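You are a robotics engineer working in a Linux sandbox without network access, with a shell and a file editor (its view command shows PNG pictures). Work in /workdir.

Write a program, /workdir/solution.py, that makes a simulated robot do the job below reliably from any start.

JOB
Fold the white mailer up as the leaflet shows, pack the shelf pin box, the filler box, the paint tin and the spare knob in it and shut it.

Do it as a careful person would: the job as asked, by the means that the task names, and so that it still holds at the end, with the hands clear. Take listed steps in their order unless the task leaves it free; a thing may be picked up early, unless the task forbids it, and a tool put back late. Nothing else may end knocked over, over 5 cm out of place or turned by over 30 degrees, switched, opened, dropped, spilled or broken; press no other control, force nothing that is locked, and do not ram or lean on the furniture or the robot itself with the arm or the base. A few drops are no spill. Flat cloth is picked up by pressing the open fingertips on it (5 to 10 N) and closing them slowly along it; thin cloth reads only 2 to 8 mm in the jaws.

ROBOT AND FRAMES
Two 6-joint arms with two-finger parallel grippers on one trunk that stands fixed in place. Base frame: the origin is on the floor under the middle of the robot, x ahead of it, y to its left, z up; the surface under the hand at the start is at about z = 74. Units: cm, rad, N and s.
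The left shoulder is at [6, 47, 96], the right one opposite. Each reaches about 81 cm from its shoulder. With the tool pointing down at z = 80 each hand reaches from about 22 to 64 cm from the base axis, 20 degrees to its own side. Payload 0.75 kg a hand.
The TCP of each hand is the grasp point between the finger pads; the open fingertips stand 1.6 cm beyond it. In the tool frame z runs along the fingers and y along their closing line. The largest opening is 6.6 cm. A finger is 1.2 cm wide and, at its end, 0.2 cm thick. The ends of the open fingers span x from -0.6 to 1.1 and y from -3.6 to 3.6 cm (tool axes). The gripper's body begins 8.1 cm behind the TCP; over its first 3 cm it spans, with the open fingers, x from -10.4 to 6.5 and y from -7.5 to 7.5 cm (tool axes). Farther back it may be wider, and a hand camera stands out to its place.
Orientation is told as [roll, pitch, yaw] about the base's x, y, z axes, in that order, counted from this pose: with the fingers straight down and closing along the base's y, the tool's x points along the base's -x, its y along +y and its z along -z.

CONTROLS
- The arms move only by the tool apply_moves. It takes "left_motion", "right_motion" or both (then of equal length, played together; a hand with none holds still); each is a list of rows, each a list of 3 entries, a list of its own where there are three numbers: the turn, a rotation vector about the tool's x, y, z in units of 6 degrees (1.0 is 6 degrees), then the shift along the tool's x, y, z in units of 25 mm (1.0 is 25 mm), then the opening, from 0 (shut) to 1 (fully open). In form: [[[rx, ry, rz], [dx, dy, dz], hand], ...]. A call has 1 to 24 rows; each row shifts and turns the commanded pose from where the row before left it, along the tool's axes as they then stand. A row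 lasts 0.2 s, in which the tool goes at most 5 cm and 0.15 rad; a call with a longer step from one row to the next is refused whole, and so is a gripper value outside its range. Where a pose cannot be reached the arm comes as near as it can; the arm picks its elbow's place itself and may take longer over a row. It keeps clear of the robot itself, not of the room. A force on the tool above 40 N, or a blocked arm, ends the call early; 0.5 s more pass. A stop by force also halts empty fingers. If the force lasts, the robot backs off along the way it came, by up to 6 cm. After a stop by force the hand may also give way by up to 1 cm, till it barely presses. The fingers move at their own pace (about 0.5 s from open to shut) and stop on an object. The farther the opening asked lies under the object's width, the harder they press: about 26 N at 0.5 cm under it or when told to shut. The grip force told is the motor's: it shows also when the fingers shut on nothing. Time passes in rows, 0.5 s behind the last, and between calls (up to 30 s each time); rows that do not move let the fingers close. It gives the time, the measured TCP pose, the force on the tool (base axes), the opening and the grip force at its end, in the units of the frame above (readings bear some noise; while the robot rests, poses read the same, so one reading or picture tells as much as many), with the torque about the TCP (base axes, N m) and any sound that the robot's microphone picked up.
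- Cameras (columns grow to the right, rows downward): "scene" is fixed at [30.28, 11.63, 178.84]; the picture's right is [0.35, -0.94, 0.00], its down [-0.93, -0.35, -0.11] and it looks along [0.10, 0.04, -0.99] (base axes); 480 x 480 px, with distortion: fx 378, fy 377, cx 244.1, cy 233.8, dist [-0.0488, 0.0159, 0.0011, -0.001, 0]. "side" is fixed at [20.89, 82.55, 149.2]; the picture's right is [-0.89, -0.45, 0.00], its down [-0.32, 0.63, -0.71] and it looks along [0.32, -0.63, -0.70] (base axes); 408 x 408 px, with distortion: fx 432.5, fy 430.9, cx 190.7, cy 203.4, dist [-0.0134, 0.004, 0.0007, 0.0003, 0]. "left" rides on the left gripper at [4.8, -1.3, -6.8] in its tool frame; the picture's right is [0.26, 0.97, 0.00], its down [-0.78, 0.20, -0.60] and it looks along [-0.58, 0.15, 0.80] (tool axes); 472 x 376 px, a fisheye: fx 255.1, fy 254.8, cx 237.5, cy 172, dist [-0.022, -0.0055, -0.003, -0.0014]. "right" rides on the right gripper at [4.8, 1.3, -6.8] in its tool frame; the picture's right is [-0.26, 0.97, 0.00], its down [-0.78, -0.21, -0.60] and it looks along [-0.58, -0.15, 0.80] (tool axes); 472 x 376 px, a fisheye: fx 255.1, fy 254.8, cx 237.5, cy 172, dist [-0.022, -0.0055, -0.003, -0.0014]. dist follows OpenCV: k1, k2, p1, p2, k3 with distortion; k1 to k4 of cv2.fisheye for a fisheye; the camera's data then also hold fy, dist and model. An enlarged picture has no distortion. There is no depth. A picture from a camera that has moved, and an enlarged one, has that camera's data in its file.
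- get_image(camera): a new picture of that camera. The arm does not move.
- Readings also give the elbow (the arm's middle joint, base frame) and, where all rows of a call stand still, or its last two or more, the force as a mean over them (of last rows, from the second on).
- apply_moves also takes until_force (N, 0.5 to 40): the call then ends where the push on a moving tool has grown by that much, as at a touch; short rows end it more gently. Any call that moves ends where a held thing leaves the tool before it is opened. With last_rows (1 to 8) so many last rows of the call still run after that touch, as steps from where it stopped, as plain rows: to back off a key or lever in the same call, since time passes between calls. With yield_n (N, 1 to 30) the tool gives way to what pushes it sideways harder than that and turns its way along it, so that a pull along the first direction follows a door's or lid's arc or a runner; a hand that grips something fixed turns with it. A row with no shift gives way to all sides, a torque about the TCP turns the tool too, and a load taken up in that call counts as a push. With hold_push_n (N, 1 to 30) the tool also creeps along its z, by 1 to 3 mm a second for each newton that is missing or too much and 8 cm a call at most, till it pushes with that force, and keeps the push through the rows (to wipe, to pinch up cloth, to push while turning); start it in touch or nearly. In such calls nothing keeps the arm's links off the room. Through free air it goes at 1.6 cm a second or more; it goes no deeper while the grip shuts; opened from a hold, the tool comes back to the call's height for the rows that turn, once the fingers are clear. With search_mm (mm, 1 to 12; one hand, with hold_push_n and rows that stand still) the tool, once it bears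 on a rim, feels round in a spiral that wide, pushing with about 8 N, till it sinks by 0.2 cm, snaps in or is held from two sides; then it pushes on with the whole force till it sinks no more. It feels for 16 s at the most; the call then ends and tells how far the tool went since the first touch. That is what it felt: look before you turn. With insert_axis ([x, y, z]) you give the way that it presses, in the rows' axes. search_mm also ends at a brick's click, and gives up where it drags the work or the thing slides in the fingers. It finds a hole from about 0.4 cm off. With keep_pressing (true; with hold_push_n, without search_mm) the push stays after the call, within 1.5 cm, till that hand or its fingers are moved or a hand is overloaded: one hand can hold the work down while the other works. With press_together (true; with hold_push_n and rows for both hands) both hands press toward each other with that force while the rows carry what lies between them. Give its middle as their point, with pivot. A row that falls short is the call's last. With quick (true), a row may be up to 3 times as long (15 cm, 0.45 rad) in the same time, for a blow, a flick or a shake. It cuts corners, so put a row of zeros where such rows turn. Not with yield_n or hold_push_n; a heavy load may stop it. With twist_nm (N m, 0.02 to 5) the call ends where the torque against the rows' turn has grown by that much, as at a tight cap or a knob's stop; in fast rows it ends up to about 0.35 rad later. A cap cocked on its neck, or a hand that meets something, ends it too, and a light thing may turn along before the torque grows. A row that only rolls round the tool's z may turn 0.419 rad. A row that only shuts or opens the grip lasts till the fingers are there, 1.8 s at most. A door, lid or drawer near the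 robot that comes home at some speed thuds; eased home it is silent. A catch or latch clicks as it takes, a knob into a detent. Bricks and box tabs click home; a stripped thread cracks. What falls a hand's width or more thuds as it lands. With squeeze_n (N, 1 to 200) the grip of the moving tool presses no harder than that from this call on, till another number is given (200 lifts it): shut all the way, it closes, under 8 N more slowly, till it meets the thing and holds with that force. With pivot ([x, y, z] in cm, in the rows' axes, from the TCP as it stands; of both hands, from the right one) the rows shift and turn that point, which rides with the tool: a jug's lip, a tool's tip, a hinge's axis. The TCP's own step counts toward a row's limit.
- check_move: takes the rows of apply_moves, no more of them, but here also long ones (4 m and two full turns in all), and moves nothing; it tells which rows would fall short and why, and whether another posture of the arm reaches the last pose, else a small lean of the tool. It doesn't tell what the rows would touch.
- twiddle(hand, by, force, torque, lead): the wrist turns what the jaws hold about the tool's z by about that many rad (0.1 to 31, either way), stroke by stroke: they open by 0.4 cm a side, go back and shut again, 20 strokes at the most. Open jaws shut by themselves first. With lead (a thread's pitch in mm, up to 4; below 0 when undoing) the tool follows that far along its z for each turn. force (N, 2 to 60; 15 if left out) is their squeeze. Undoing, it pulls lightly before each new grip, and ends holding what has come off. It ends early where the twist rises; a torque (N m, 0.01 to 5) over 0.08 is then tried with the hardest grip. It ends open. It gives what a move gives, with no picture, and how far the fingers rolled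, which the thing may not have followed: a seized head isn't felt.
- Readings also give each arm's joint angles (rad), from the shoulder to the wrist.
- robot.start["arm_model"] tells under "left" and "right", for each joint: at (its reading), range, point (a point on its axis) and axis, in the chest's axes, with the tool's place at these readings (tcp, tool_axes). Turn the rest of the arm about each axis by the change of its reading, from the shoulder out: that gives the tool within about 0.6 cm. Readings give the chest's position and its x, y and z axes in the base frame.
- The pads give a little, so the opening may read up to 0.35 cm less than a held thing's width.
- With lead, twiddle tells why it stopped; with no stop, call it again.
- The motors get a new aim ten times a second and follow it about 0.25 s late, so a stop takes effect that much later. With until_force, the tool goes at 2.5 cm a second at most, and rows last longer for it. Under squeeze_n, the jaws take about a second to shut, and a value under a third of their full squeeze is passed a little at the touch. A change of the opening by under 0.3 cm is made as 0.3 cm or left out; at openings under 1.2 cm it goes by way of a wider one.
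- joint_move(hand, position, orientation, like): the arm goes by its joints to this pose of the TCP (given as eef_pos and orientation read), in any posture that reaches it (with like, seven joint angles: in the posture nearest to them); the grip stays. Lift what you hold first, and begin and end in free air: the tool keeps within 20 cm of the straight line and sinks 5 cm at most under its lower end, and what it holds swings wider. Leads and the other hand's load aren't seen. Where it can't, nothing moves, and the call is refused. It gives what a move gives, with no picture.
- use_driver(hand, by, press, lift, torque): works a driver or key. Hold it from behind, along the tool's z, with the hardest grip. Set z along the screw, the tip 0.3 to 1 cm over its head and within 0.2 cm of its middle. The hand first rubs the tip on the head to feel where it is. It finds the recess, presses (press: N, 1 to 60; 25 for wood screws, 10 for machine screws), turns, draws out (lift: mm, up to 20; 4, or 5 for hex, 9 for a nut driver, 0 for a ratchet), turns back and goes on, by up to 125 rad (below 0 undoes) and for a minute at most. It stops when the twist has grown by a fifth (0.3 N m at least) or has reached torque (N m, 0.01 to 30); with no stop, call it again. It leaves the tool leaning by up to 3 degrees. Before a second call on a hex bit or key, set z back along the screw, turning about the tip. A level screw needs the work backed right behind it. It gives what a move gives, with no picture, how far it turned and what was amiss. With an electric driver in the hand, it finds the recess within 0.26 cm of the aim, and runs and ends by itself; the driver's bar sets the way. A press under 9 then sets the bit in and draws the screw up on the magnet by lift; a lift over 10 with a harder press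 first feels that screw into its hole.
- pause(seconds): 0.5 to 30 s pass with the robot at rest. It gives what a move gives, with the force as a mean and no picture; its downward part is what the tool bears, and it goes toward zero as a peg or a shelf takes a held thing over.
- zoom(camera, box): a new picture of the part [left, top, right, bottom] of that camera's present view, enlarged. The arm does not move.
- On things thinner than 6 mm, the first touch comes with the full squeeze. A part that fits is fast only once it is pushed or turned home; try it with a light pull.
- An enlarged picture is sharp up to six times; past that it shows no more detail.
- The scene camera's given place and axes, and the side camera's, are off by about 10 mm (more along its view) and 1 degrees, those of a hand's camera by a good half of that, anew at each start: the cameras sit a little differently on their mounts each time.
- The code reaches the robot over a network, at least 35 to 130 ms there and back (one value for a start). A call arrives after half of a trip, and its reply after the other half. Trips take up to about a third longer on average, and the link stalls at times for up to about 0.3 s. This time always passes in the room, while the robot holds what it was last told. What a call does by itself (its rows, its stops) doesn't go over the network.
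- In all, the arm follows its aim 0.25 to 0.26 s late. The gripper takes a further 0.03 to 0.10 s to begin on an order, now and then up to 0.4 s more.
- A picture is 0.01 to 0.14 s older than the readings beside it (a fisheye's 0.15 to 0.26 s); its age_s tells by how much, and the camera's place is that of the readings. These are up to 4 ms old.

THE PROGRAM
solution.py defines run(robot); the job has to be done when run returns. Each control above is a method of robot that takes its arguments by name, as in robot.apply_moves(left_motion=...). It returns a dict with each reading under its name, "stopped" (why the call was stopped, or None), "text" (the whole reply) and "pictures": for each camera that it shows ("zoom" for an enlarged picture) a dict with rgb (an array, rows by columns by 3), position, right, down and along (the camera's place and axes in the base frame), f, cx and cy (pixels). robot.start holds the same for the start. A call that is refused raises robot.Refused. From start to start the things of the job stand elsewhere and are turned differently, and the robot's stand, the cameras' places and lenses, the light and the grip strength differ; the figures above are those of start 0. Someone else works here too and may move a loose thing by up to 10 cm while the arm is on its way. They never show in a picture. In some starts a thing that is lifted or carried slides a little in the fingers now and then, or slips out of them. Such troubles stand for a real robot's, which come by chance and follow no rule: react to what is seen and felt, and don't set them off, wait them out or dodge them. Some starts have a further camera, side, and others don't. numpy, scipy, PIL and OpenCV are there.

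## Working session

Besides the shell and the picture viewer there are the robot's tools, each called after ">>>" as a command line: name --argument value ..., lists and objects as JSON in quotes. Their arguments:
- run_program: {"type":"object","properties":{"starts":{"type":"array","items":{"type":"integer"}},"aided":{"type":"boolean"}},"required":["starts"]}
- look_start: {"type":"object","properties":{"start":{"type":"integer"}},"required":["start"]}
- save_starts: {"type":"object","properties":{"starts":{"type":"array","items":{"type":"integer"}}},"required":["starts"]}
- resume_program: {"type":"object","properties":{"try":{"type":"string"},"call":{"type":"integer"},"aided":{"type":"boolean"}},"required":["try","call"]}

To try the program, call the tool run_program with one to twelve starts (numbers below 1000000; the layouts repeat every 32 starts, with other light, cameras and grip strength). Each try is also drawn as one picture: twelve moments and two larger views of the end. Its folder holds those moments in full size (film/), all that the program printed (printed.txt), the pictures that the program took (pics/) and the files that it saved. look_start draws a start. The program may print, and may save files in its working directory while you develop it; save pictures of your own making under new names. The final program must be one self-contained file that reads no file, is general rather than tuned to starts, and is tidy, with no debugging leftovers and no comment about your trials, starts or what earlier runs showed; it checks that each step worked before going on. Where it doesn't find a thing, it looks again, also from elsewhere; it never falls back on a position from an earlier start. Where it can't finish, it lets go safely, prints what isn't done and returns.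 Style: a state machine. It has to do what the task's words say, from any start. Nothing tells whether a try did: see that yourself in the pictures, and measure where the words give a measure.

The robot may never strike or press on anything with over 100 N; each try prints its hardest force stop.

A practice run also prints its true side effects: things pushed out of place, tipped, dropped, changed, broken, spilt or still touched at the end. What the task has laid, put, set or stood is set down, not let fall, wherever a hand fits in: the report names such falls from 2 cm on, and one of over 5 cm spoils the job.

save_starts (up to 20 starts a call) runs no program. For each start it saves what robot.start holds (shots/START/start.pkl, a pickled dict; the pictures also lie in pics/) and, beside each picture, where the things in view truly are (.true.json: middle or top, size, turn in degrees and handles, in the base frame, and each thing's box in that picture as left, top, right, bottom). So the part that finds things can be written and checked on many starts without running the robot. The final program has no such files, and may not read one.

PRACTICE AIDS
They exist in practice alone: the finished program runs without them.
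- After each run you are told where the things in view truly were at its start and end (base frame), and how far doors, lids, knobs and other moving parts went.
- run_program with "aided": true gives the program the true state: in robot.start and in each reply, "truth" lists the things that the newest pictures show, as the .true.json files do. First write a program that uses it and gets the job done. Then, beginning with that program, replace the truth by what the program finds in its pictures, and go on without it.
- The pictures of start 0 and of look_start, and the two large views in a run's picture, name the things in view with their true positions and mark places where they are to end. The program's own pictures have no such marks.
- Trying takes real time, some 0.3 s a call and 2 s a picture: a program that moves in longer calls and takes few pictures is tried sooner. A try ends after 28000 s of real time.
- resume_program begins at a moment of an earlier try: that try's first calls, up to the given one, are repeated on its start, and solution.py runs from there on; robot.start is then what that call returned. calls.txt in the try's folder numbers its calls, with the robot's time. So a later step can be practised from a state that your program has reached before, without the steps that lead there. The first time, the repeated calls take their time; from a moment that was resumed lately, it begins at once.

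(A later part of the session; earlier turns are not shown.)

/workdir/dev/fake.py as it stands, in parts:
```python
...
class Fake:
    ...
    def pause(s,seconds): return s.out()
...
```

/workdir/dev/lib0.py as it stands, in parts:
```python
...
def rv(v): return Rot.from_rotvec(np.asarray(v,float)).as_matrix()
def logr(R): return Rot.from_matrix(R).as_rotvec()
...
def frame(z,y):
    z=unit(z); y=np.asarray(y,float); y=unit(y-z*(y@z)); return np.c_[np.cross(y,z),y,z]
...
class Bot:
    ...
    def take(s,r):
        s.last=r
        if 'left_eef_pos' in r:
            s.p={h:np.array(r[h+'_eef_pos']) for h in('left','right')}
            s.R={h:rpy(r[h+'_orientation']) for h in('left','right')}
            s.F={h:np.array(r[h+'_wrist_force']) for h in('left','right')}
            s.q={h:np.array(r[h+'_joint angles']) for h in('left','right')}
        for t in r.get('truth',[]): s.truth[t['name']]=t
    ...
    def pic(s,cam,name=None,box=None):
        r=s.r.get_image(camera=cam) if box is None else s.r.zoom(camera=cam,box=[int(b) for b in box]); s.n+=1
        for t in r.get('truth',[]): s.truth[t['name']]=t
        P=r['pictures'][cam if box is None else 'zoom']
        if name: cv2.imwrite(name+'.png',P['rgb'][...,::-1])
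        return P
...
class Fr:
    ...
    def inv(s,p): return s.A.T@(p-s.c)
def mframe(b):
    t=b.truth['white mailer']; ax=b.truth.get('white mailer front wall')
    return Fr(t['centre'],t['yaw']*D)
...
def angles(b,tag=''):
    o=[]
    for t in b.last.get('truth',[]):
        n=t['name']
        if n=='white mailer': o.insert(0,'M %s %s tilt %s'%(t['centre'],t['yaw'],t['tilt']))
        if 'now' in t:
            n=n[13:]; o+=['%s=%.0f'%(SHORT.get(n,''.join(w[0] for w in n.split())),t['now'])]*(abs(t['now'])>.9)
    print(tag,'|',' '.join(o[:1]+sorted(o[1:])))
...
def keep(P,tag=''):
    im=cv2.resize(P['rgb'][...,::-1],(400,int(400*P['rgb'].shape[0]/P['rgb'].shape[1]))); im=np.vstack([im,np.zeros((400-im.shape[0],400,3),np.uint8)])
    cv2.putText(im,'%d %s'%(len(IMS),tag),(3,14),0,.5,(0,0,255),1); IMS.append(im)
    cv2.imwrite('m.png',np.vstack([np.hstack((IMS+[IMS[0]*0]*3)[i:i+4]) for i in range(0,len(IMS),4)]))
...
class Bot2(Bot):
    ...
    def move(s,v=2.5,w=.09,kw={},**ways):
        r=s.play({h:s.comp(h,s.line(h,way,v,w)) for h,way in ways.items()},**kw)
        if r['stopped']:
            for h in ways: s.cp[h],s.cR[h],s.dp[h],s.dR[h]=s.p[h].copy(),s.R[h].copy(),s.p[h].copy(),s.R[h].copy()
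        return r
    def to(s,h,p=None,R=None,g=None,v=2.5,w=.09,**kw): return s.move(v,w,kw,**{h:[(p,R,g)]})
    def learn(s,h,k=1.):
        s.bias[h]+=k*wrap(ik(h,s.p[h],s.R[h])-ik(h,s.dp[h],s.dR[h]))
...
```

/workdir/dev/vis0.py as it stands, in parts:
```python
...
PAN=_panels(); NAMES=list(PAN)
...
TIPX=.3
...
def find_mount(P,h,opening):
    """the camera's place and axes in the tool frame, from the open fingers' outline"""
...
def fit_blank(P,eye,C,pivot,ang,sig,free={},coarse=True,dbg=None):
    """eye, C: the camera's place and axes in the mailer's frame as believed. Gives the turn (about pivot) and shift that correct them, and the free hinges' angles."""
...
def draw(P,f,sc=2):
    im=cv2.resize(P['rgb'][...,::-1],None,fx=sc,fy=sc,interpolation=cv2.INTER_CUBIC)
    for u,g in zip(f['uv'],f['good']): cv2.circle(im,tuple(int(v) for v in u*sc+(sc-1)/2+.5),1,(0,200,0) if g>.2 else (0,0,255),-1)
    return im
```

```bash
cd /workdir
cat > dev/lib1.py <<'EOF'
class Bot3(Bot2):
    def setup(s):
        s.init(); s.M=mframe(s); s.ang={}; s.e={h:np.zeros(6) for h in s.p}; s.seen={h:False for h in s.p}
        s.mount={h:find_mount(s.r.start['pictures'][h],h,s.r.start[h+'_opening']) for h in s.p}
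    def true(s,h):
        R=rv(s.e[h][3:])@s.R[h]; return s.M.inv(s.p[h]+s.R[h]@[0,0,1.6]+s.e[h][:3]-R@[0,0,1.6]),s.M.A.T@R
    def tips(s,h):
        p,R=s.true(h); o=s.last[h+'_opening']/2; return p+R@[TIPX,-o,1.6],p+R@[TIPX,o,1.6]
    def want(s,h,tip,R,y=0.):
        R=s.M.A@R; Rr=rv(-s.e[h][3:])@R; return s.M.p(tip)-R@[TIPX,y,0]-s.e[h][:3]-Rr@[0,0,1.6],Rr
    def look(s,h,free={},tag='',show=True):
        P=s.pic(h); p,R=s.true(h); mp,mA,_=s.mount[h]
        f=fit_blank(P,p+R@mp,R@mA,p+R@[0,0,1.6],s.ang,np.r_[[.6]*3,[(1.5 if s.seen[h] else 3)*D]*3],free)
        if f and f['share']>.5:
            s.e[h]=np.r_[s.e[h][:3]+s.M.A@f['shift'],logr(rv(s.M.A@f['turn'])@rv(s.e[h][3:]))]; s.ang=f['ang']; s.seen[h]=True
        if show: keep(dict(rgb=draw(P,f,1)[...,::-1]) if f else P,tag)
        print('  look',tag,'%.2f'%f['share'] if f else None,*s.tips(h),{k:round(s.ang.get(k,0)) for k in free},'F',s.F[h],'g',s.last[h+'_grasp_force'],end=' '); angles(s)
    def at(s,h,tip,R,g=None,y=0.,**kw): return s.to(h,*s.want(h,tip,R,y),g,**kw)
EOF
cat > dev/e1.py <<'EOF'
def run(robot):
    b=Bot3(robot); b.setup(); h='left'; x=-3.5
    a=2.0*D; R=frame([0,np.sin(a),-np.cos(a)],[0,1,0]); A=np.array([x,-5.2,.3])
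    b.glide(h,*b.want(h,A+[0,0,6],R,3.3),1); b.learn(h); b.look(h,show=False)
    b.at(h,A+[0,0,1.5],R,1,3.3); b.learn(h); b.look(h,show=False)
    b.at(h,A+[0,0,.6],R,1,3.3); b.learn(h); b.look(h)
    b.push[h]=np.array([0,0,-7.]); b.at(h,A,R,1,3.3,v=.3); b.look(h)
    b.move(kw=dict(squeeze_n=5),left=[(None,None,.5)]*6); b.look(h,tag='shut'); o=b.last['left_opening']/2; print(o*2)
    A=b.tips(h)[1]; A[2]=.3
    for t in(10,20,35,50,65):
        T=rv([-t*D,0,0]); b.at(h,A,T@R,None,o,w=.04); b.ang['front']=b.truth['white mailer front wall']['now']; b.look(h,{'front':10},'t%d'%t); print(b.last['left_opening'])
    b.push[h]=np.zeros(3); b.move(kw=dict(squeeze_n=200),left=[(None,None,1)]*4); b.look(h,{'front':20},'open')
    b.to(h,b.dp[h]+b.dR[h]@[0,0,-5]); b.look(h,{'front':20},'away')
    for i in range(3): b.take(robot.pause(seconds=10)); b.look(h,{'front':20},'wait',show=False)
EOF
cat dev/lib0.py dev/vis0.py dev/lib1.py dev/e1.py > solution.py; cat dev/fake.py;  python dev/fake.py 29 | tail -3
```

```text
"""kinematic stand-in, only to catch python errors before a real try"""
import sys,pickle,json,runpy,os,numpy as np
sys.path.insert(0,'/workdir/dev')
import lib0 as L
class Fake:
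    class Refused(Exception): pass
    def __init__(s,n):
        s.start=pickle.load(open(f'/workdir/shots/{n}/start.pkl','rb')); T={}
        for c in ('scene','side','left','right'):
            for t in json.load(open(f'/workdir/shots/{n}/pics/000_{c}.true.json'))['things']: T[t['name']]=t
        s.start['truth']=list(T.values()); s.st=dict(s.start); s.st['pictures']={}
        s.p={h:np.array(s.start[h+'_eef_pos']) for h in('left','right')}; s.R={h:L.rpy(s.start[h+'_orientation']) for h in s.p}; s.n=0
    def out(s):
        s.n+=1
        for h in s.p:
            s.st[h+'_eef_pos']=list(s.p[h]); s.st[h+'_orientation']=list(L.to_rpy(s.R[h])); q=L.ik(h,s.p[h],s.R[h])
            if q is None: print('FAKE unreachable',h,s.p[h])
            elif q[4]>2.19 or q[4]<.08 or abs(q[3])>3.05 or abs(q[5])>3.05 or q[2]>3.1: print('FAKE limit',h,q)
        return dict(s.st)
    def apply_moves(s,**k):
        for h in s.p:
            rows=k.get(h+'_motion') or []
            assert len(rows)<=24
            for r,d,g in rows:
                assert np.linalg.norm(d)<=2 and np.linalg.norm(r)*6*L.D<=.15 and 0<=g<=1,(r,d,g)
                s.p[h]=s.p[h]+s.R[h]@d*2.5; s.R[h]=s.R[h]@L.rv(np.array(r)*6*L.D); s.st[h+'_opening']=g*6.6; s.st['time']+=.2
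        return s.out()
    def joint_move(s,hand,position,orientation,like=None): s.p[hand]=np.array(position); s.R[hand]=L.rpy(orientation); return s.out()
    def pause(s,seconds): return s.out()
    def get_image(s,camera): return {'pictures':{camera:s.start['pictures'][camera]},'stopped':None}
    def zoom(s,camera,box): return {'pictures':{'zoom':s.start['pictures'][camera]},'stopped':None}
os.chdir('/workdir/tmp'); f=Fake(int(sys.argv[1])); runpy.run_path('/workdir/solution.py')['run'](f); print('FAKE ok',f.n,'calls',f.st['time'])
  look wait 0.06 [-3.79 -4.69  7.26] [-3.73 -1.65  1.4 ] {'front': 0} F [-0.5 -0.1  1.1] g 0.1  | M [46.4, 25.6, 74.1] -66.0 tilt 0
  look wait 0.06 [-3.79 -4.69  7.26] [-3.73 -1.65  1.4 ] {'front': 0} F [-0.5 -0.1  1.1] g 0.1  | M [46.4, 25.6, 74.1] -66.0 tilt 0
FAKE ok 17 calls 11.59999999999999
```

>>> run_program --starts '[29]' --aided true

```text
start 29: the program ran to its end; ended at 64 s after 32 calls; force stops 0; side effects: spares is still touched; picture: runs/017_start29/film.png
truly, at the start (base frame, cm): white mailer middle [46.4, 25.6, 74.1], turned -66.0 degrees; shelf pin box middle [46.0, -19.1, 75.4], turned 152.0 degrees; white mailer inside top [46.8, 25.8, 74.3], turned -66.0 degrees; filler box middle [39.9, -14.3, 75.3], turned -125.0 degrees; paint tin middle [51.1, -10.9, 75.5], turned 148.0 degrees; spare knob middle [44.9, -6.6, 75.5], turned 148.0 degrees; white mailer front wall middle [38.9, 22.2, 74.1], turned to 0.0 degrees (shut 90.0, open 0.0); white mailer right front ear middle [43.4, 12.3, 74.1], turned to -0.0 degrees (shut 90.0, open 0.0); white mailer right outer wall middle [51.3, 14.9, 74.1], turned to -0.0 degrees (shut 90.0, open 0.0); white mailer left front ear middle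 [34.5, 32.1, 74.1], turned to -0.0 degrees (shut 90.0, open 0.0); white mailer right wall top middle [52.6, 11.9, 74.1], turned to 0.0 degrees (shut 90.0, open 0.0); white mailer left outer wall middle [41.6, 36.3, 74.1], turned to -0.0 degrees (shut 90.0, open 0.0); white mailer back wall middle [54.0, 29.0, 74.1], turned to -0.0 degrees (shut 90.0, open 0.0); white mailer right inner wall middle [53.9, 9.0, 74.1], turned to 0.0 degrees (shut 90.0, open 0.0); white mailer right back ear middle [58.3, 19.1, 74.1], turned to 0.0 degrees (shut 90.0, open 0.0); shallow blue tray middle [45.4, -13.0, 74.7], turned 148.0 degrees
truly, at the end (base frame, cm): white mailer middle [50.7, 26.9, 75.8], turned -65.0 degrees; shelf pin box middle [46.0, -19.1, 75.4], turned 152.0 degrees; white mailer inside top [51.1, 27.1, 76.0], turned -65.0 degrees; filler box middle [39.9, -14.3, 75.3], turned -125.0 degrees; paint tin middle [51.1, -10.9, 75.5], turned 148.0 degrees; spare knob middle [44.9, -6.6, 75.5], turned 148.0 degrees; white mailer front wall middle [43.2, 23.4, 76.4], turned to 0.6 degrees (shut 90.0, open 0.0); white mailer left front ear middle [38.7, 33.3, 76.3], turned to 0.0 degrees (shut 90.0, open 0.0); white mailer left outer wall middle [45.8, 37.5, 75.8], turned to 0.1 degrees (shut 90.0, open 0.0); white mailer left wall top middle [44.4, 40.5, 75.8], turned to 0.0 degrees (shut 90.0, open 0.0); white mailer back wall middle [58.2, 30.4, 75.4], turned to -0.3 degrees (shut 90.0, open 0.0); white mailer right front ear middle [47.9, 13.6, 76.4], turned to 0.0 degrees (shut 90.0, open 0.0); white mailer left inner wall middle [43.0, 43.4, 75.8], turned to -0.0 degrees (shut 90.0, open 0.0); white mailer left back ear middle [53.5, 40.2, 75.3], turned to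 0.0 degrees (shut 90.0, open 0.0); white mailer right outer wall middle [55.7, 16.3, 75.9], turned to 0.1 degrees (shut 90.0, open 0.0); white mailer right wall top middle [57.1, 13.3, 75.9], turned to -0.0 degrees (shut 90.0, open 0.0)
truly, parts that move: white mailer front wall turns from 90 (shut) to 0 (open) degrees: 0 at the start, 0 to 1 on the way, 0.6 at the end; white mailer right front ear turns from 90 (shut) to 0 (open) degrees: -0 at the start, -0 to -0 on the way, 0 at the end; white mailer right outer wall turns from 90 (shut) to 0 (open) degrees: -0 at the start, -0 to 0.1 on the way, 0.1 at the end; white mailer left front ear turns from 90 (shut) to 0 (open) degrees: -0 at the start, -0 to -0 on the way, 0 at the end; white mailer right wall top turns from 90 (shut) to 0 (open) degrees: 0 at the start, 0 to 0 on the way, -0 at the end; white mailer left outer wall turns from 90 (shut) to 0 (open) degrees: -0 at the start, -0 to 0.1 on the way, 0.1 at the end; white mailer back wall turns from 90 (shut) to 0 (open) degrees: -0 at the start, -0.3 to -0 on the way, -0.3 at the end; white mailer right inner wall turns from 90 (shut) to 0 (open) degrees: 0 at the start, 0 to 0 on the way, 0 at the end
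  look  0.90 [ -3.54 -11.92   6.52] [-3.65 -5.32  6.47] {} F [-0.5 -1.8  3.1] g 0.1  | M [46.4, 25.6, 74.1] -66.0 tilt 0
  look  0.93 [ -3.8  -11.92   1.4 ] [-3.8  -5.32  1.58] {} F [0.7 1.3 2.8] g 0.1  | M [46.4, 25.6, 74.1] -66.0 tilt 0
  look  0.92 [ -3.64 -11.78   0.55] [-3.67 -5.19  0.8 ] {} F [-2.5  4.1  3.2] g 0.0  | M [46.4, 25.6, 74.1] -66.0 tilt 0
  look  0.92 [ -3.75 -11.83   0.1 ] [-3.77 -5.26  0.34] {} F [-7.   5.8 14.6] g 0.0  | M [46.4, 25.6, 74.1] -66.0 tilt 0
  look shut 0.91 [ -3.75 -11.17   0.12] [-3.77 -5.29  0.33] {} F [-4.1  7.5 13.4] g 3.7  | M [46.4, 25.5, 74.2] -66.0 tilt 0
5.88
  look t10 0.93 [-3.79 -9.82  0.97] [-3.73 -5.49  0.38] {'front': 1} F [-4.4  4.1  4.6] g 0.4  | M [46.3, 25.3, 74.2] -65.0 tilt 0 F=1
4.37
  look t20 0.92 [-3.84 -9.08  1.4 ] [-3.79 -6.01  0.45] {'front': 2} F [-6.8  2.6  3.2] g 0.0  | M [46.2, 25.2, 74.2] -65.0 tilt 0
3.21
  look t35 0.87 [-4.13 -8.49  2.18] [-4.09 -5.73  0.53] {'front': 2} F [-7.1  1.2  2. ] g 0.2  | M [46.2, 25.2, 74.2] -65.0 tilt 0
3.21
  look t50 0.89 [-4.26 -7.77  2.74] [-4.24 -5.55  0.47] {'front': 2} F [-10.2   1.5   4.7] g 0.0  | M [46.3, 25.3, 74.2] -65.0 tilt 0
3.18
  look t65 0.92 [-4.26 -7.06  3.69] [-4.28 -5.44  0.92] {'front': 2} F [-12.    2.3  11.6] g 0.0  | M [46.4, 25.4, 74.2] -66.0 tilt 0
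3.21
  look open 0.91 [-4.3  -8.13  6.23] [-4.26 -5.16  0.47] {'front': 2} F [-10.7   4.9   9.4] g 0.2  | M [46.9, 25.3, 74.2] -65.0 tilt 0
  look away 0.25 [-3.99 -4.05  8.28] [-3.96 -0.99  2.43] {'front': 2} F [-13.4   3.1   3.1] g 0.1  | M [50.7, 26.9, 75.9] -65.0 tilt 3
  look wait 0.20 [-3.99 -4.02  8.27] [-3.96 -0.95  2.43] {'front': 2} F [-14.    2.9   4.2] g 0.1  | M [50.7, 26.9, 75.8] -65.0 tilt 3
  look wait 0.23 [-3.99 -4.01  8.27] [-3.96 -0.94  2.43] {'front': 2} F [-13.4   2.5   3.5] g 0.0  | M [50.7, 26.9, 75.8] -65.0 tilt 3
  look wait 0.23 [-3.98 -4.    8.27] [-3.96 -0.93  2.43] {'front': 2} F [-13.3   2.8   4. ] g 0.1  | M [50.7, 26.9, 75.8] -65.0 tilt 3
```

View /workdir/runs/017_start29/m.png

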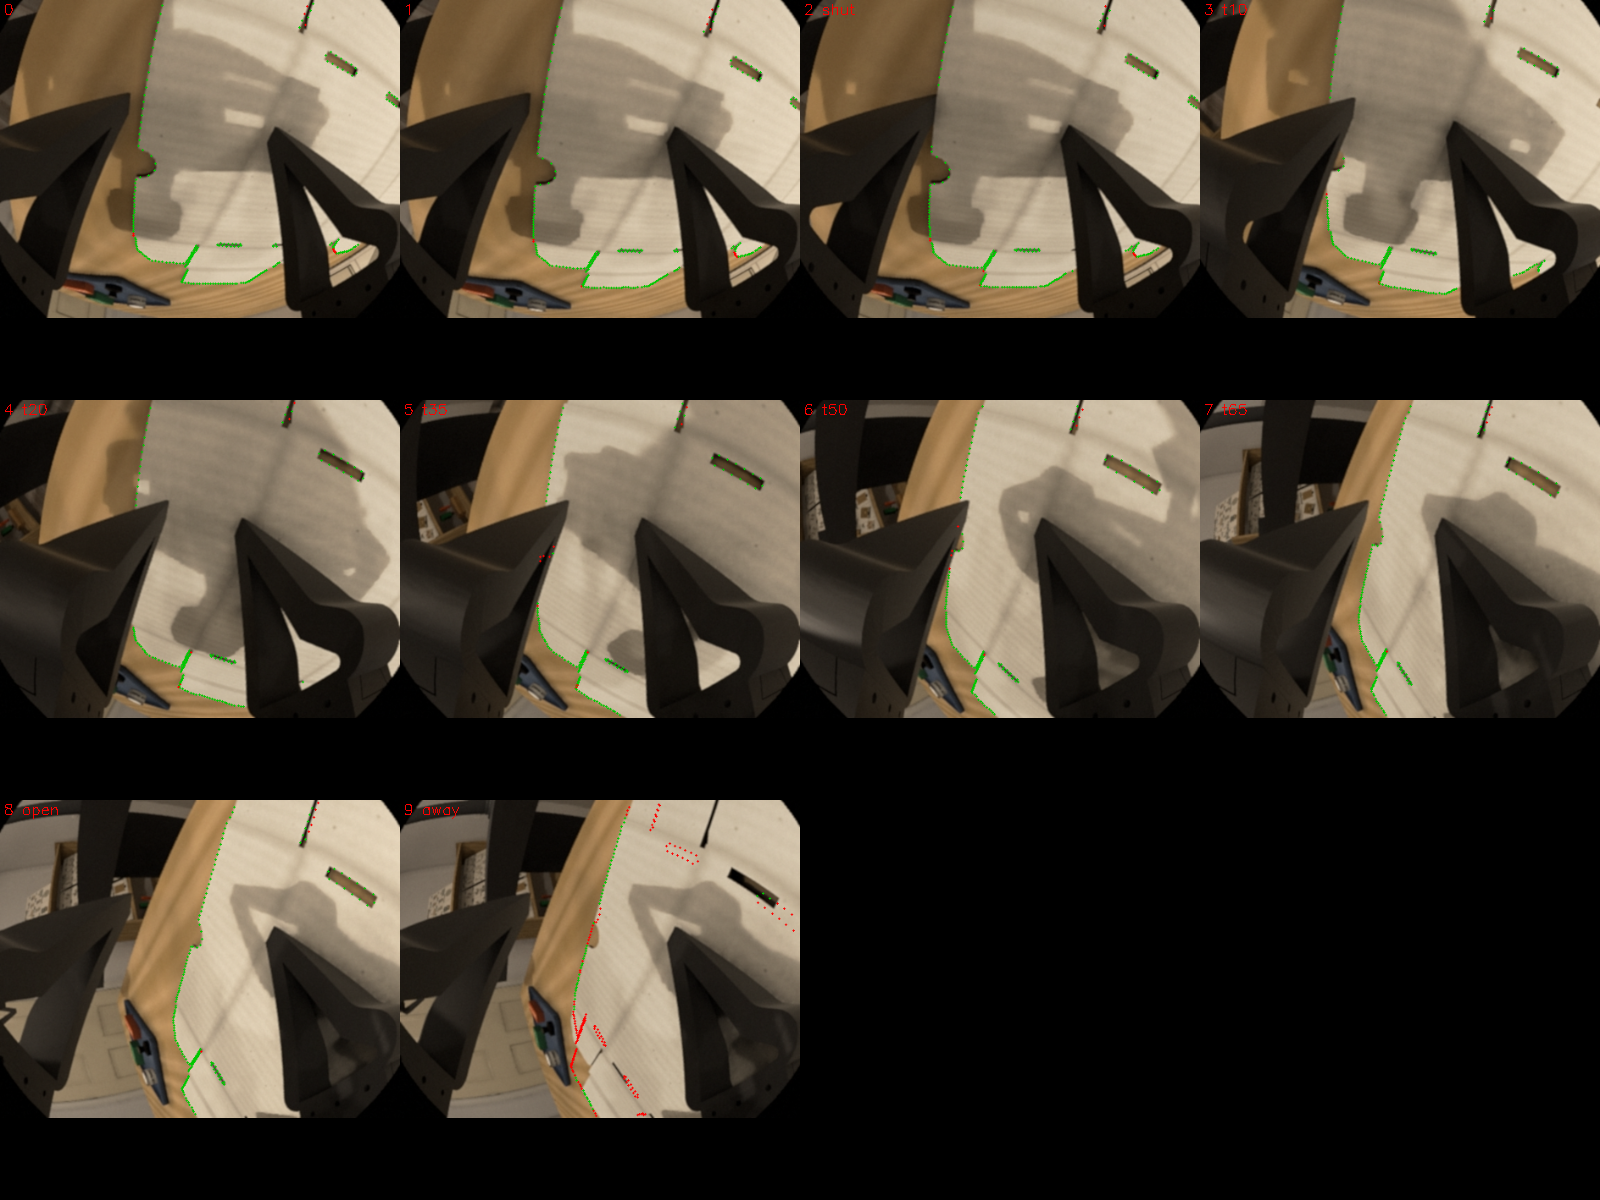

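```bash
cd /workdir && cat > dev/e1.py <<'EOF'
def run(robot):
    b=Bot3(robot); b.setup(); h='left'
    for x,sq,pu,a,ya in((-3.5,10,10,2.6,-5.2),(3.5,20,14,2.6,-5.2),(-5,6,10,3.2,-5.0)):
        b.M=mframe(b); b.ang['front']=b.truth['white mailer front wall']['now']
        a=a*D; R=frame([0,np.sin(a),-np.cos(a)],[0,1,0]); A=np.array([x,ya,.3])
        b.glide(h,*b.want(h,A+[0,0,4],R,3.3),1); b.learn(h); b.look(h,show=False)
        b.at(h,A+[0,0,1.5],R,1,3.3); b.learn(h); b.look(h,show=False)
        b.at(h,A+[0,0,.6],R,1,3.3); b.learn(h); b.look(h,show=False)
        b.push[h]=np.array([0,0,-pu]); b.at(h,A,R,1,3.3,v=.3); b.look(h,show=False)
        b.move(kw=dict(squeeze_n=sq),left=[(None,None,.5)]*6); b.look(h,tag='shut'); o=b.last['left_opening']/2; print(o*2)
        A=b.tips(h)[1]; A[2]=.3
        for t in(2,4,6,9,12,20,30,45):
            T=rv([-t*D,0,0]); b.at(h,A,T@R,None,o,w=.04); b.ang['front']=b.truth['white mailer front wall']['now']; print(t,b.last['left_opening'],b.ang['front'],b.last['left_grasp_force'],b.F[h],*b.tips(h))
            if b.last['left_opening']<2*o-.8: break
        b.look(h,{'front':10},'t%d'%t)
        b.push[h]=np.zeros(3); b.to(h,b.dp[h]+[0,0,.3]); b.move(kw=dict(squeeze_n=200),left=[(None,None,1)]*4)
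        b.to(h,b.dp[h]+[0,0,5]); b.look(h,{'front':20},'away')
        if b.truth['white mailer front wall']['now']>5: break
    for i in range(2): b.take(robot.pause(seconds=10)); b.look(h,{'front':20},'wait',show=False)
EOF
cat dev/lib0.py dev/vis0.py dev/lib1.py dev/e1.py > solution.py; python dev/fake.py 29 | tail -1
```

```text
FAKE ok 52 calls 29.19999999999993
```

>>> run_program --starts '[29]' --aided true

```text
start 29: the program ran to its end; ended at 86 s after 59 calls; force stops 0; side effects: none; picture: runs/018_start29/film.png
truly, at the start (base frame, cm): white mailer middle [46.4, 25.6, 74.1], turned -66.0 degrees; shelf pin box middle [46.0, -19.1, 75.4], turned 152.0 degrees; white mailer inside top [46.8, 25.8, 74.3], turned -66.0 degrees; filler box middle [39.9, -14.3, 75.3], turned -125.0 degrees; paint tin middle [51.1, -10.9, 75.5], turned 148.0 degrees; spare knob middle [44.9, -6.6, 75.5], turned 148.0 degrees; white mailer front wall middle [38.9, 22.2, 74.1], turned to 0.0 degrees (shut 90.0, open 0.0); white mailer right front ear middle [43.4, 12.3, 74.1], turned to -0.0 degrees (shut 90.0, open 0.0); white mailer right outer wall middle [51.3, 14.9, 74.1], turned to -0.0 degrees (shut 90.0, open 0.0); white mailer left front ear middle [34.5, 32.1, 74.1], turned to -0.0 degrees (shut 90.0, open 0.0); white mailer right wall top middle [52.6, 11.9, 74.1], turned to 0.0 degrees (shut 90.0, open 0.0); white mailer left outer wall middle [41.6, 36.3, 74.1], turned to -0.0 degrees (shut 90.0, open 0.0); white mailer back wall middle [54.0, 29.0, 74.1], turned to -0.0 degrees (shut 90.0, open 0.0); white mailer right inner wall middle [53.9, 9.0, 74.1], turned to 0.0 degrees (shut 90.0, open 0.0); white mailer right back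 ear middle [58.3, 19.1, 74.1], turned to 0.0 degrees (shut 90.0, open 0.0); shallow blue tray middle [45.4, -13.0, 74.7], turned 148.0 degrees
truly, at the end (base frame, cm): white mailer middle [46.2, 25.2, 74.2], turned -64.0 degrees; shelf pin box middle [46.0, -19.1, 75.4], turned 152.0 degrees; white mailer inside top [46.6, 25.3, 74.3], turned -64.0 degrees; filler box middle [39.9, -14.3, 75.3], turned -125.0 degrees; paint tin middle [51.1, -10.9, 75.5], turned 148.0 degrees; spare knob middle [44.9, -6.6, 75.5], turned 148.0 degrees; white mailer front wall middle [38.8, 21.5, 74.2], turned to 0.0 degrees (shut 90.0, open 0.0); white mailer left front ear middle [34.1, 31.4, 74.2], turned to 0.0 degrees (shut 90.0, open 0.0); white mailer left outer wall middle [41.1, 35.7, 74.2], turned to 0.1 degrees (shut 90.0, open 0.0); white mailer left wall top middle [39.7, 38.6, 74.2], turned to -0.0 degrees (shut 90.0, open 0.0); white mailer left inner wall middle [38.3, 41.5, 74.2], turned to -0.0 degrees (shut 90.0, open 0.0); white mailer right front ear middle [43.6, 11.8, 74.2], turned to 0.0 degrees (shut 90.0, open 0.0); white mailer back wall middle [53.7, 28.8, 74.2], turned to -0.0 degrees (shut 90.0, open 0.0); white mailer left back ear middle [48.8, 38.5, 74.2], turned to 0.0 degrees (shut 90.0, open 0.0); white mailer right outer wall middle [51.4, 14.6, 74.2], turned to 0.0 degrees (shut 90.0, open 0.0); white mailer right wall top middle [52.8, 11.7, 74.2], turned to -0.0 degrees (shut 90.0, open 0.0)
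truly, parts that move: white mailer front wall turns from 90 (shut) to 0 (open) degrees: 0 at the start, 0 to 8.3 on the way, 0 at the end; white mailer right front ear turns from 90 (shut) to 0 (open) degrees: -0 at the start, -0 to -0 on the way, 0 at the end; white mailer right outer wall turns from 90 (shut) to 0 (open) degrees: -0 at the start, -0 to 0.1 on the way, 0 at the end; white mailer left front ear turns from 90 (shut) to 0 (open) degrees: -0 at the start, -0 to -0 on the way, 0 at the end; white mailer right wall top turns from 90 (shut) to 0 (open) degrees: 0 at the start, 0 to 0 on the way, -0 at the end; white mailer left outer wall turns from 90 (shut) to 0 (open) degrees: -0 at the start, -0 to 0.1 on the way, 0.1 at the end; white mailer back wall turns from 90 (shut) to 0 (open) degrees: -0 at the start, -0 to -0 on the way, -0 at the end; white mailer right inner wall turns from 90 (shut) to 0 (open) degrees: 0 at the start, 0 to 0 on the way, -0 at the end
.64  0.97] [-3.96 -6.06  0.39] {'front': 1} F [-4.   3.5  7.9] g 0.5  | M [46.2, 25.3, 74.2] -65.0 tilt 0
  look away 0.92 [ -3.6  -11.09   6.6 ] [-3.52 -4.58  5.53] {'front': 0} F [-1.1 -0.1 -4.1] g 0.0  | M [46.2, 25.2, 74.2] -65.0 tilt 0
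  look  0.92 [  3.91 -12.3    4.36] [ 3.82 -5.71  4.58] {} F [-5.3  6.1  1.5] g 0.1  | M [46.2, 25.2, 74.2] -65.0 tilt 0
  look  0.90 [  3.58 -11.51   1.57] [ 3.54 -4.92  1.94] {} F [ 0.6 -1.4  2.7] g 0.0  | M [46.2, 25.2, 74.2] -65.0 tilt 0
  look  0.87 [  3.44 -11.7    0.6 ] [ 3.43 -5.11  0.93] {} F [ 1.2 -0.9  2.4] g 0.0  | M [46.2, 25.2, 74.2] -65.0 tilt 0
  look  0.90 [  3.2  -11.91   0.07] [ 3.15 -5.32  0.31] {} F [-6.2  5.7 25.3] g 0.1  | M [46.2, 25.2, 74.2] -65.0 tilt 0
  look shut 0.86 [  3.23 -11.15   0.09] [ 3.15 -5.35  0.3 ] {} F [-6.2  7.3 23. ] g 18.9  | M [46.1, 25.2, 74.2] -65.0 tilt 0
5.8
2 3.39 0.0 2.4 [-5.9  3.  11.5] [  3.24 -10.42   0.27] [ 3.21 -7.03  0.27]
  look t2 0.94 [  3.16 -11.04   0.32] [ 3.16 -7.65  0.31] {'front': 0} F [-5.9  3.  11.5] g 2.4  | M [46.7, 25.4, 74.2] -65.0 tilt 0
  look away 0.92 [  3.11 -12.45   5.22] [ 3.23 -5.89  5.26] {'front': 0} F [-1.  -0.5 -4.6] g 0.1  | M [46.7, 25.5, 74.2] -65.0 tilt 0
  look  0.89 [ -4.87 -10.99   3.85] [-4.91 -4.45  4.26] {} F [ 5.  -4.7 -3.2] g 0.0  | M [46.7, 25.5, 74.2] -65.0 tilt 0
  look  0.86 [ -5.22 -11.48   1.57] [-5.28 -4.93  1.95] {} F [ 2.2 -0.8  2. ] g 0.1  | M [46.7, 25.5, 74.2] -65.0 tilt 0
  look  0.87 [ -5.16 -11.51   0.45] [-5.15 -4.97  0.83] {} F [-5.1  4.2  3.4] g 0.0  | M [46.7, 25.5, 74.2] -65.0 tilt 0
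  look  0.87 [ -5.27 -11.6    0.07] [-5.28 -5.12  0.41] {} F [-2.6  6.9 19.6] g 0.0  | M [46.7, 25.5, 74.2] -65.0 tilt 0
  look shut 0.87 [ -5.3  -11.38   0.08] [-5.3  -5.65  0.34] {} F [-4.   4.7 24. ] g 4.7  | M [46.6, 25.4, 74.2] -64.0 tilt 0
5.73
2 5.47 0.3 4.7 [-0.1  0.8  5. ] [ -5.35 -11.23   0.24] [-5.36 -5.76  0.34]
4 4.31 0.0 1.3 [-2.8  4.5 12.4] [ -5.35 -10.31   0.4 ] [-5.38 -6.01  0.33]
  look t4 0.87 [ -5.29 -10.17   0.42] [-5.31 -5.86  0.35] {'front': 0} F [-2.8  4.5 12.4] g 1.3  | M [46.5, 25.3, 74.2] -64.0 tilt 0
  look away 0.90 [ -5.17 -11.22   5.54] [-5.15 -4.63  5.43] {'front': 0} F [-0.6  0.  -4.8] g 0.1  | M [46.2, 25.2, 74.2] -64.0 tilt 0
  look wait 0.90 [ -5.21 -11.26   5.73] [-5.19 -4.66  5.61] {'front': 0} F [-1.2  1.2 -5.3] g 0.0  | M [46.2, 25.2, 74.2] -64.0 tilt 0
  look wait 0.90 [ -5.21 -11.25   5.74] [-5.19 -4.65  5.62] {'front': 0} F [-0.3  1.  -4.3] g 0.2  | M [46.2, 25.2, 74.2] -64.0 tilt 0
```

```bash
cd /workdir && head -14 runs/018_start29/printed.txt
```

```text
  look  0.90 [ -3.52 -11.87   4.41] [-3.68 -5.28  4.43] {} F [-0.4 -2.   3.1] g 0.1  | M [46.4, 25.6, 74.1] -66.0 tilt 0
  look  0.92 [ -3.71 -11.8    1.27] [-3.7  -5.21  1.55] {} F [2.4 0.1 2.9] g 0.1  | M [46.4, 25.6, 74.1] -66.0 tilt 0
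  look  0.92 [ -3.83 -11.93   0.53] [-3.8  -5.34  0.8 ] {} F [-0.8  2.8  3.3] g 0.0  | M [46.4, 25.6, 74.1] -66.0 tilt 0
  look  0.92 [ -3.98 -12.04   0.08] [-4.01 -5.44  0.33] {} F [-6.  6. 20.] g 0.0  | M [46.4, 25.6, 74.2] -66.0 tilt 0
  look shut 0.91 [ -4.   -11.15   0.09] [-4.01 -5.58  0.32] {} F [-5.2  6.3 20.1] g 9.2  | M [46.2, 25.4, 74.2] -65.0 tilt 0
5.57
2 5.57 1.8 9.6 [-1.   0.6  4.1] [ -4.05 -11.2    0.29] [-4.06 -5.63  0.34]
4 5.4 4.0 9.4 [-10.5   5.3  17.3] [ -4.06 -11.12   0.47] [-4.09 -5.72  0.34]
6 5.39 6.2 9.3 [-10.3   6.3  15.7] [ -4.12 -11.09   0.65] [-4.15 -5.71  0.3 ]
9 5.3 8.3 9.3 [-11.    5.2  15.1] [ -4.09 -11.     0.9 ] [-4.12 -5.73  0.32]
12 3.62 0.0 0.5 [-4.   3.5  7.9] [-4.09 -9.71  0.82] [-4.1  -6.13  0.25]
  look t12 0.92 [-3.98 -9.64  0.97] [-3.96 -6.06  0.39] {'front': 1} F [-4.   3.5  7.9] g 0.5  | M [46.2, 25.3, 74.2] -65.0 tilt 0
  look away 0.92 [ -3.6  -11.09   6.6 ] [-3.52 -4.58  5.53] {'front': 0} F [-1.1 -0.1 -4.1] g 0.0  | M [46.2, 25.2, 74.2] -65.0 tilt 0
  look  0.92 [  3.91 -12.3    4.36] [ 3.82 -5.71  4.58] {} F [-5.3  6.1  1.5] g 0.1  | M [46.2, 25.2, 74.2] -65.0 tilt 0
```

```bash
cd /workdir && cat > dev/e1.py <<'EOF'
def run(robot):
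    b=Bot3(robot); b.setup(); h='left'
    for x,sq,pu,a,ya,t1 in((-3.5,10,12,2.8,-5.0,20),(3.5,7,12,2.8,-5.0,20),(-5,13,14,2.8,-5.0,20),(-3,4,10,2.8,-5.0,20),(-3.5,10,12,2.8,-5.0,45)):
        b.M=mframe(b); b.ang['front']=b.truth['white mailer front wall']['now']
        a=a*D; R=frame([0,np.sin(a),-np.cos(a)],[0,1,0]); A=np.array([x,ya,.3])
        b.glide(h,*b.want(h,A+[0,0,3],R,3.3),1); b.learn(h); b.look(h,show=False,say=False)
        b.at(h,A+[0,0,1.2],R,1,3.3); b.learn(h); b.look(h,show=False,say=False)
        b.push[h]=np.array([0,0,-pu]); b.at(h,A,R,1,3.3,v=.3)
        b.move(kw=dict(squeeze_n=sq),left=[(None,None,.5)]*5); b.look(h,tag='shut'); o=b.last['left_opening']/2
        A=b.tips(h)[1]; A[2]=.3
        b.move(w=.1,left=[(*b.want(h,A,rv([-t*D,0,0])@R,o),None) for t in np.arange(5,t1+1,5)]); b.ang['front']=b.truth['white mailer front wall']['now']
        b.look(h,{'front':10},'t%d'%t1)
        b.push[h]=np.zeros(3); b.to(h,b.dp[h]+[0,0,.3]); b.move(kw=dict(squeeze_n=200),left=[(None,None,1)]*4)
        b.to(h,b.dp[h]+[0,0,4]); b.look(h,{'front':20},'away')
        if b.truth['white mailer front wall']['now']>5: break
EOF
sed -i "s/tag='',show=True):/tag='',show=True,say=True):/; s/^        print('  look'/        if say: print('  look'/" dev/lib1.py
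cat dev/lib0.py dev/vis0.py dev/lib1.py dev/e1.py > solution.py; python dev/fake.py 29 | tail -1
```

```text
FAKE ok 42 calls 27.199999999999935
```

>>> run_program --starts '[29]' --aided true

```text
start 29: the program ran to its end; ended at 39 s after 28 calls; force stops 0; side effects: none; picture: runs/019_start29/film.png
truly, at the start (base frame, cm): white mailer middle [46.4, 25.6, 74.1], turned -66.0 degrees; shelf pin box middle [46.0, -19.1, 75.4], turned 152.0 degrees; white mailer inside top [46.8, 25.8, 74.3], turned -66.0 degrees; filler box middle [39.9, -14.3, 75.3], turned -125.0 degrees; paint tin middle [51.1, -10.9, 75.5], turned 148.0 degrees; spare knob middle [44.9, -6.6, 75.5], turned 148.0 degrees; white mailer front wall middle [38.9, 22.2, 74.1], turned to 0.0 degrees (shut 90.0, open 0.0); white mailer right front ear middle [43.4, 12.3, 74.1], turned to -0.0 degrees (shut 90.0, open 0.0); white mailer right outer wall middle [51.3, 14.9, 74.1], turned to -0.0 degrees (shut 90.0, open 0.0); white mailer left front ear middle [34.5, 32.1, 74.1], turned to -0.0 degrees (shut 90.0, open 0.0); white mailer right wall top middle [52.6, 11.9, 74.1], turned to 0.0 degrees (shut 90.0, open 0.0); white mailer left outer wall middle [41.6, 36.3, 74.1], turned to -0.0 degrees (shut 90.0, open 0.0); white mailer back wall middle [54.0, 29.0, 74.1], turned to -0.0 degrees (shut 90.0, open 0.0); white mailer right inner wall middle [53.9, 9.0, 74.1], turned to 0.0 degrees (shut 90.0, open 0.0); white mailer right back ear middle [58.3, 19.1, 74.1], turned to 0.0 degrees (shut 90.0, open 0.0); shallow blue tray middle [45.4, -13.0, 74.7], turned 148.0 degrees
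truly, at the end (base frame, cm): white mailer middle [46.5, 25.2, 74.2], turned -65.0 degrees; shelf pin box middle [46.0, -19.1, 75.4], turned 152.0 degrees; white mailer inside top [46.9, 25.4, 74.3], turned -65.0 degrees; filler box middle [39.9, -14.3, 75.3], turned -125.0 degrees; paint tin middle [51.1, -10.9, 75.5], turned 148.0 degrees; spare knob middle [44.9, -6.6, 75.5], turned 148.0 degrees; white mailer front wall middle [39.0, 21.7, 74.4], turned to 5.1 degrees (shut 90.0, open 0.0); white mailer right front ear middle [43.7, 11.9, 74.4], turned to 0.0 degrees (shut 90.0, open 0.0); white mailer right outer wall middle [51.5, 14.5, 74.2], turned to 0.0 degrees (shut 90.0, open 0.0); white mailer right wall top middle [52.8, 11.6, 74.2], turned to -0.0 degrees (shut 90.0, open 0.0); white mailer left front ear middle [34.6, 31.6, 74.4], turned to 0.0 degrees (shut 90.0, open 0.0); white mailer back wall middle [54.1, 28.7, 74.2], turned to -0.0 degrees (shut 90.0, open 0.0); white mailer right inner wall middle [54.2, 8.7, 74.2], turned to -0.0 degrees (shut 90.0, open 0.0); white mailer left outer wall middle [41.6, 35.9, 74.2], turned to 0.0 degrees (shut 90.0, open 0.0); white mailer right back ear middle [58.5, 18.8, 74.2], turned to 0.0 degrees (shut 90.0, open 0.0); white mailer left wall top middle [40.2, 38.8, 74.2], turned to -0.0 degrees (shut 90.0, open 0.0)
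truly, parts that move: white mailer front wall turns from 90 (shut) to 0 (open) degrees: 0 at the start, 0 to 22 on the way, 5.1 at the end; white mailer right front ear turns from 90 (shut) to 0 (open) degrees: -0 at the start, -0 to -0 on the way, 0 at the end; white mailer right outer wall turns from 90 (shut) to 0 (open) degrees: -0 at the start, -0 to -0 on the way, 0 at the end; white mailer left front ear turns from 90 (shut) to 0 (open) degrees: -0 at the start, -0 to -0 on the way, 0 at the end; white mailer right wall top turns from 90 (shut) to 0 (open) degrees: 0 at the start, 0 to 0 on the way, -0 at the end; white mailer left outer wall turns from 90 (shut) to 0 (open) degrees: -0 at the start, -0 to -0 on the way, 0 at the end; white mailer back wall turns from 90 (shut) to 0 (open) degrees: -0 at the start, -0 to -0 on the way, -0 at the end; white mailer right inner wall turns from 90 (shut) to 0 (open) degrees: 0 at the start, 0 to 0 on the way, -0 at the end
  look shut 0.91 [ -4.26 -11.15   0.08] [-4.24 -5.54  0.31] {} F [-7.   5.3 26. ] g 9.6  | M [46.3, 25.2, 74.2] -65.0 tilt 0
  look t20 0.87 [ -4.27 -10.87   1.94] [-4.18 -5.54  0.37] {'front': 19} F [-11.4   4.   18.2] g 9.0  | M [46.3, 25.2, 74.1] -65.0 tilt 0 F=19
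STOP stopped in row 1 (left hand): the held thing left the tool; the commanded pose is now the measured one
  look away 0.92 [ -3.53 -11.05   6.84] [-3.38 -4.77  4.96] {'front': 3} F [-0.1 -0.1 -5.1] g 0.1  | M [46.4, 25.2, 74.2] -65.0 tilt 0 F=3
  look shut 0.90 [  3.11 -11.14   0.05] [ 3.08 -5.19  0.31] {} F [-1.5  0.9 24.4] g 6.2  | M [46.4, 25.2, 74.2] -65.0 tilt 0 F=3
  look t20 0.81 [  2.96 -10.85   1.94] [ 3.09 -5.2   0.37] {'front': 21} F [-12.1   5.8  20.1] g 4.4  | M [46.4, 25.2, 74.1] -65.0 tilt 0 F=22
  look away 0.92 [  3.26 -11.22   6.51] [ 3.43 -4.92  4.57] {'front': 5} F [-0.4  0.5 -4.6] g 0.0  | M [46.5, 25.2, 74.2] -65.0 tilt 0 F=5
```

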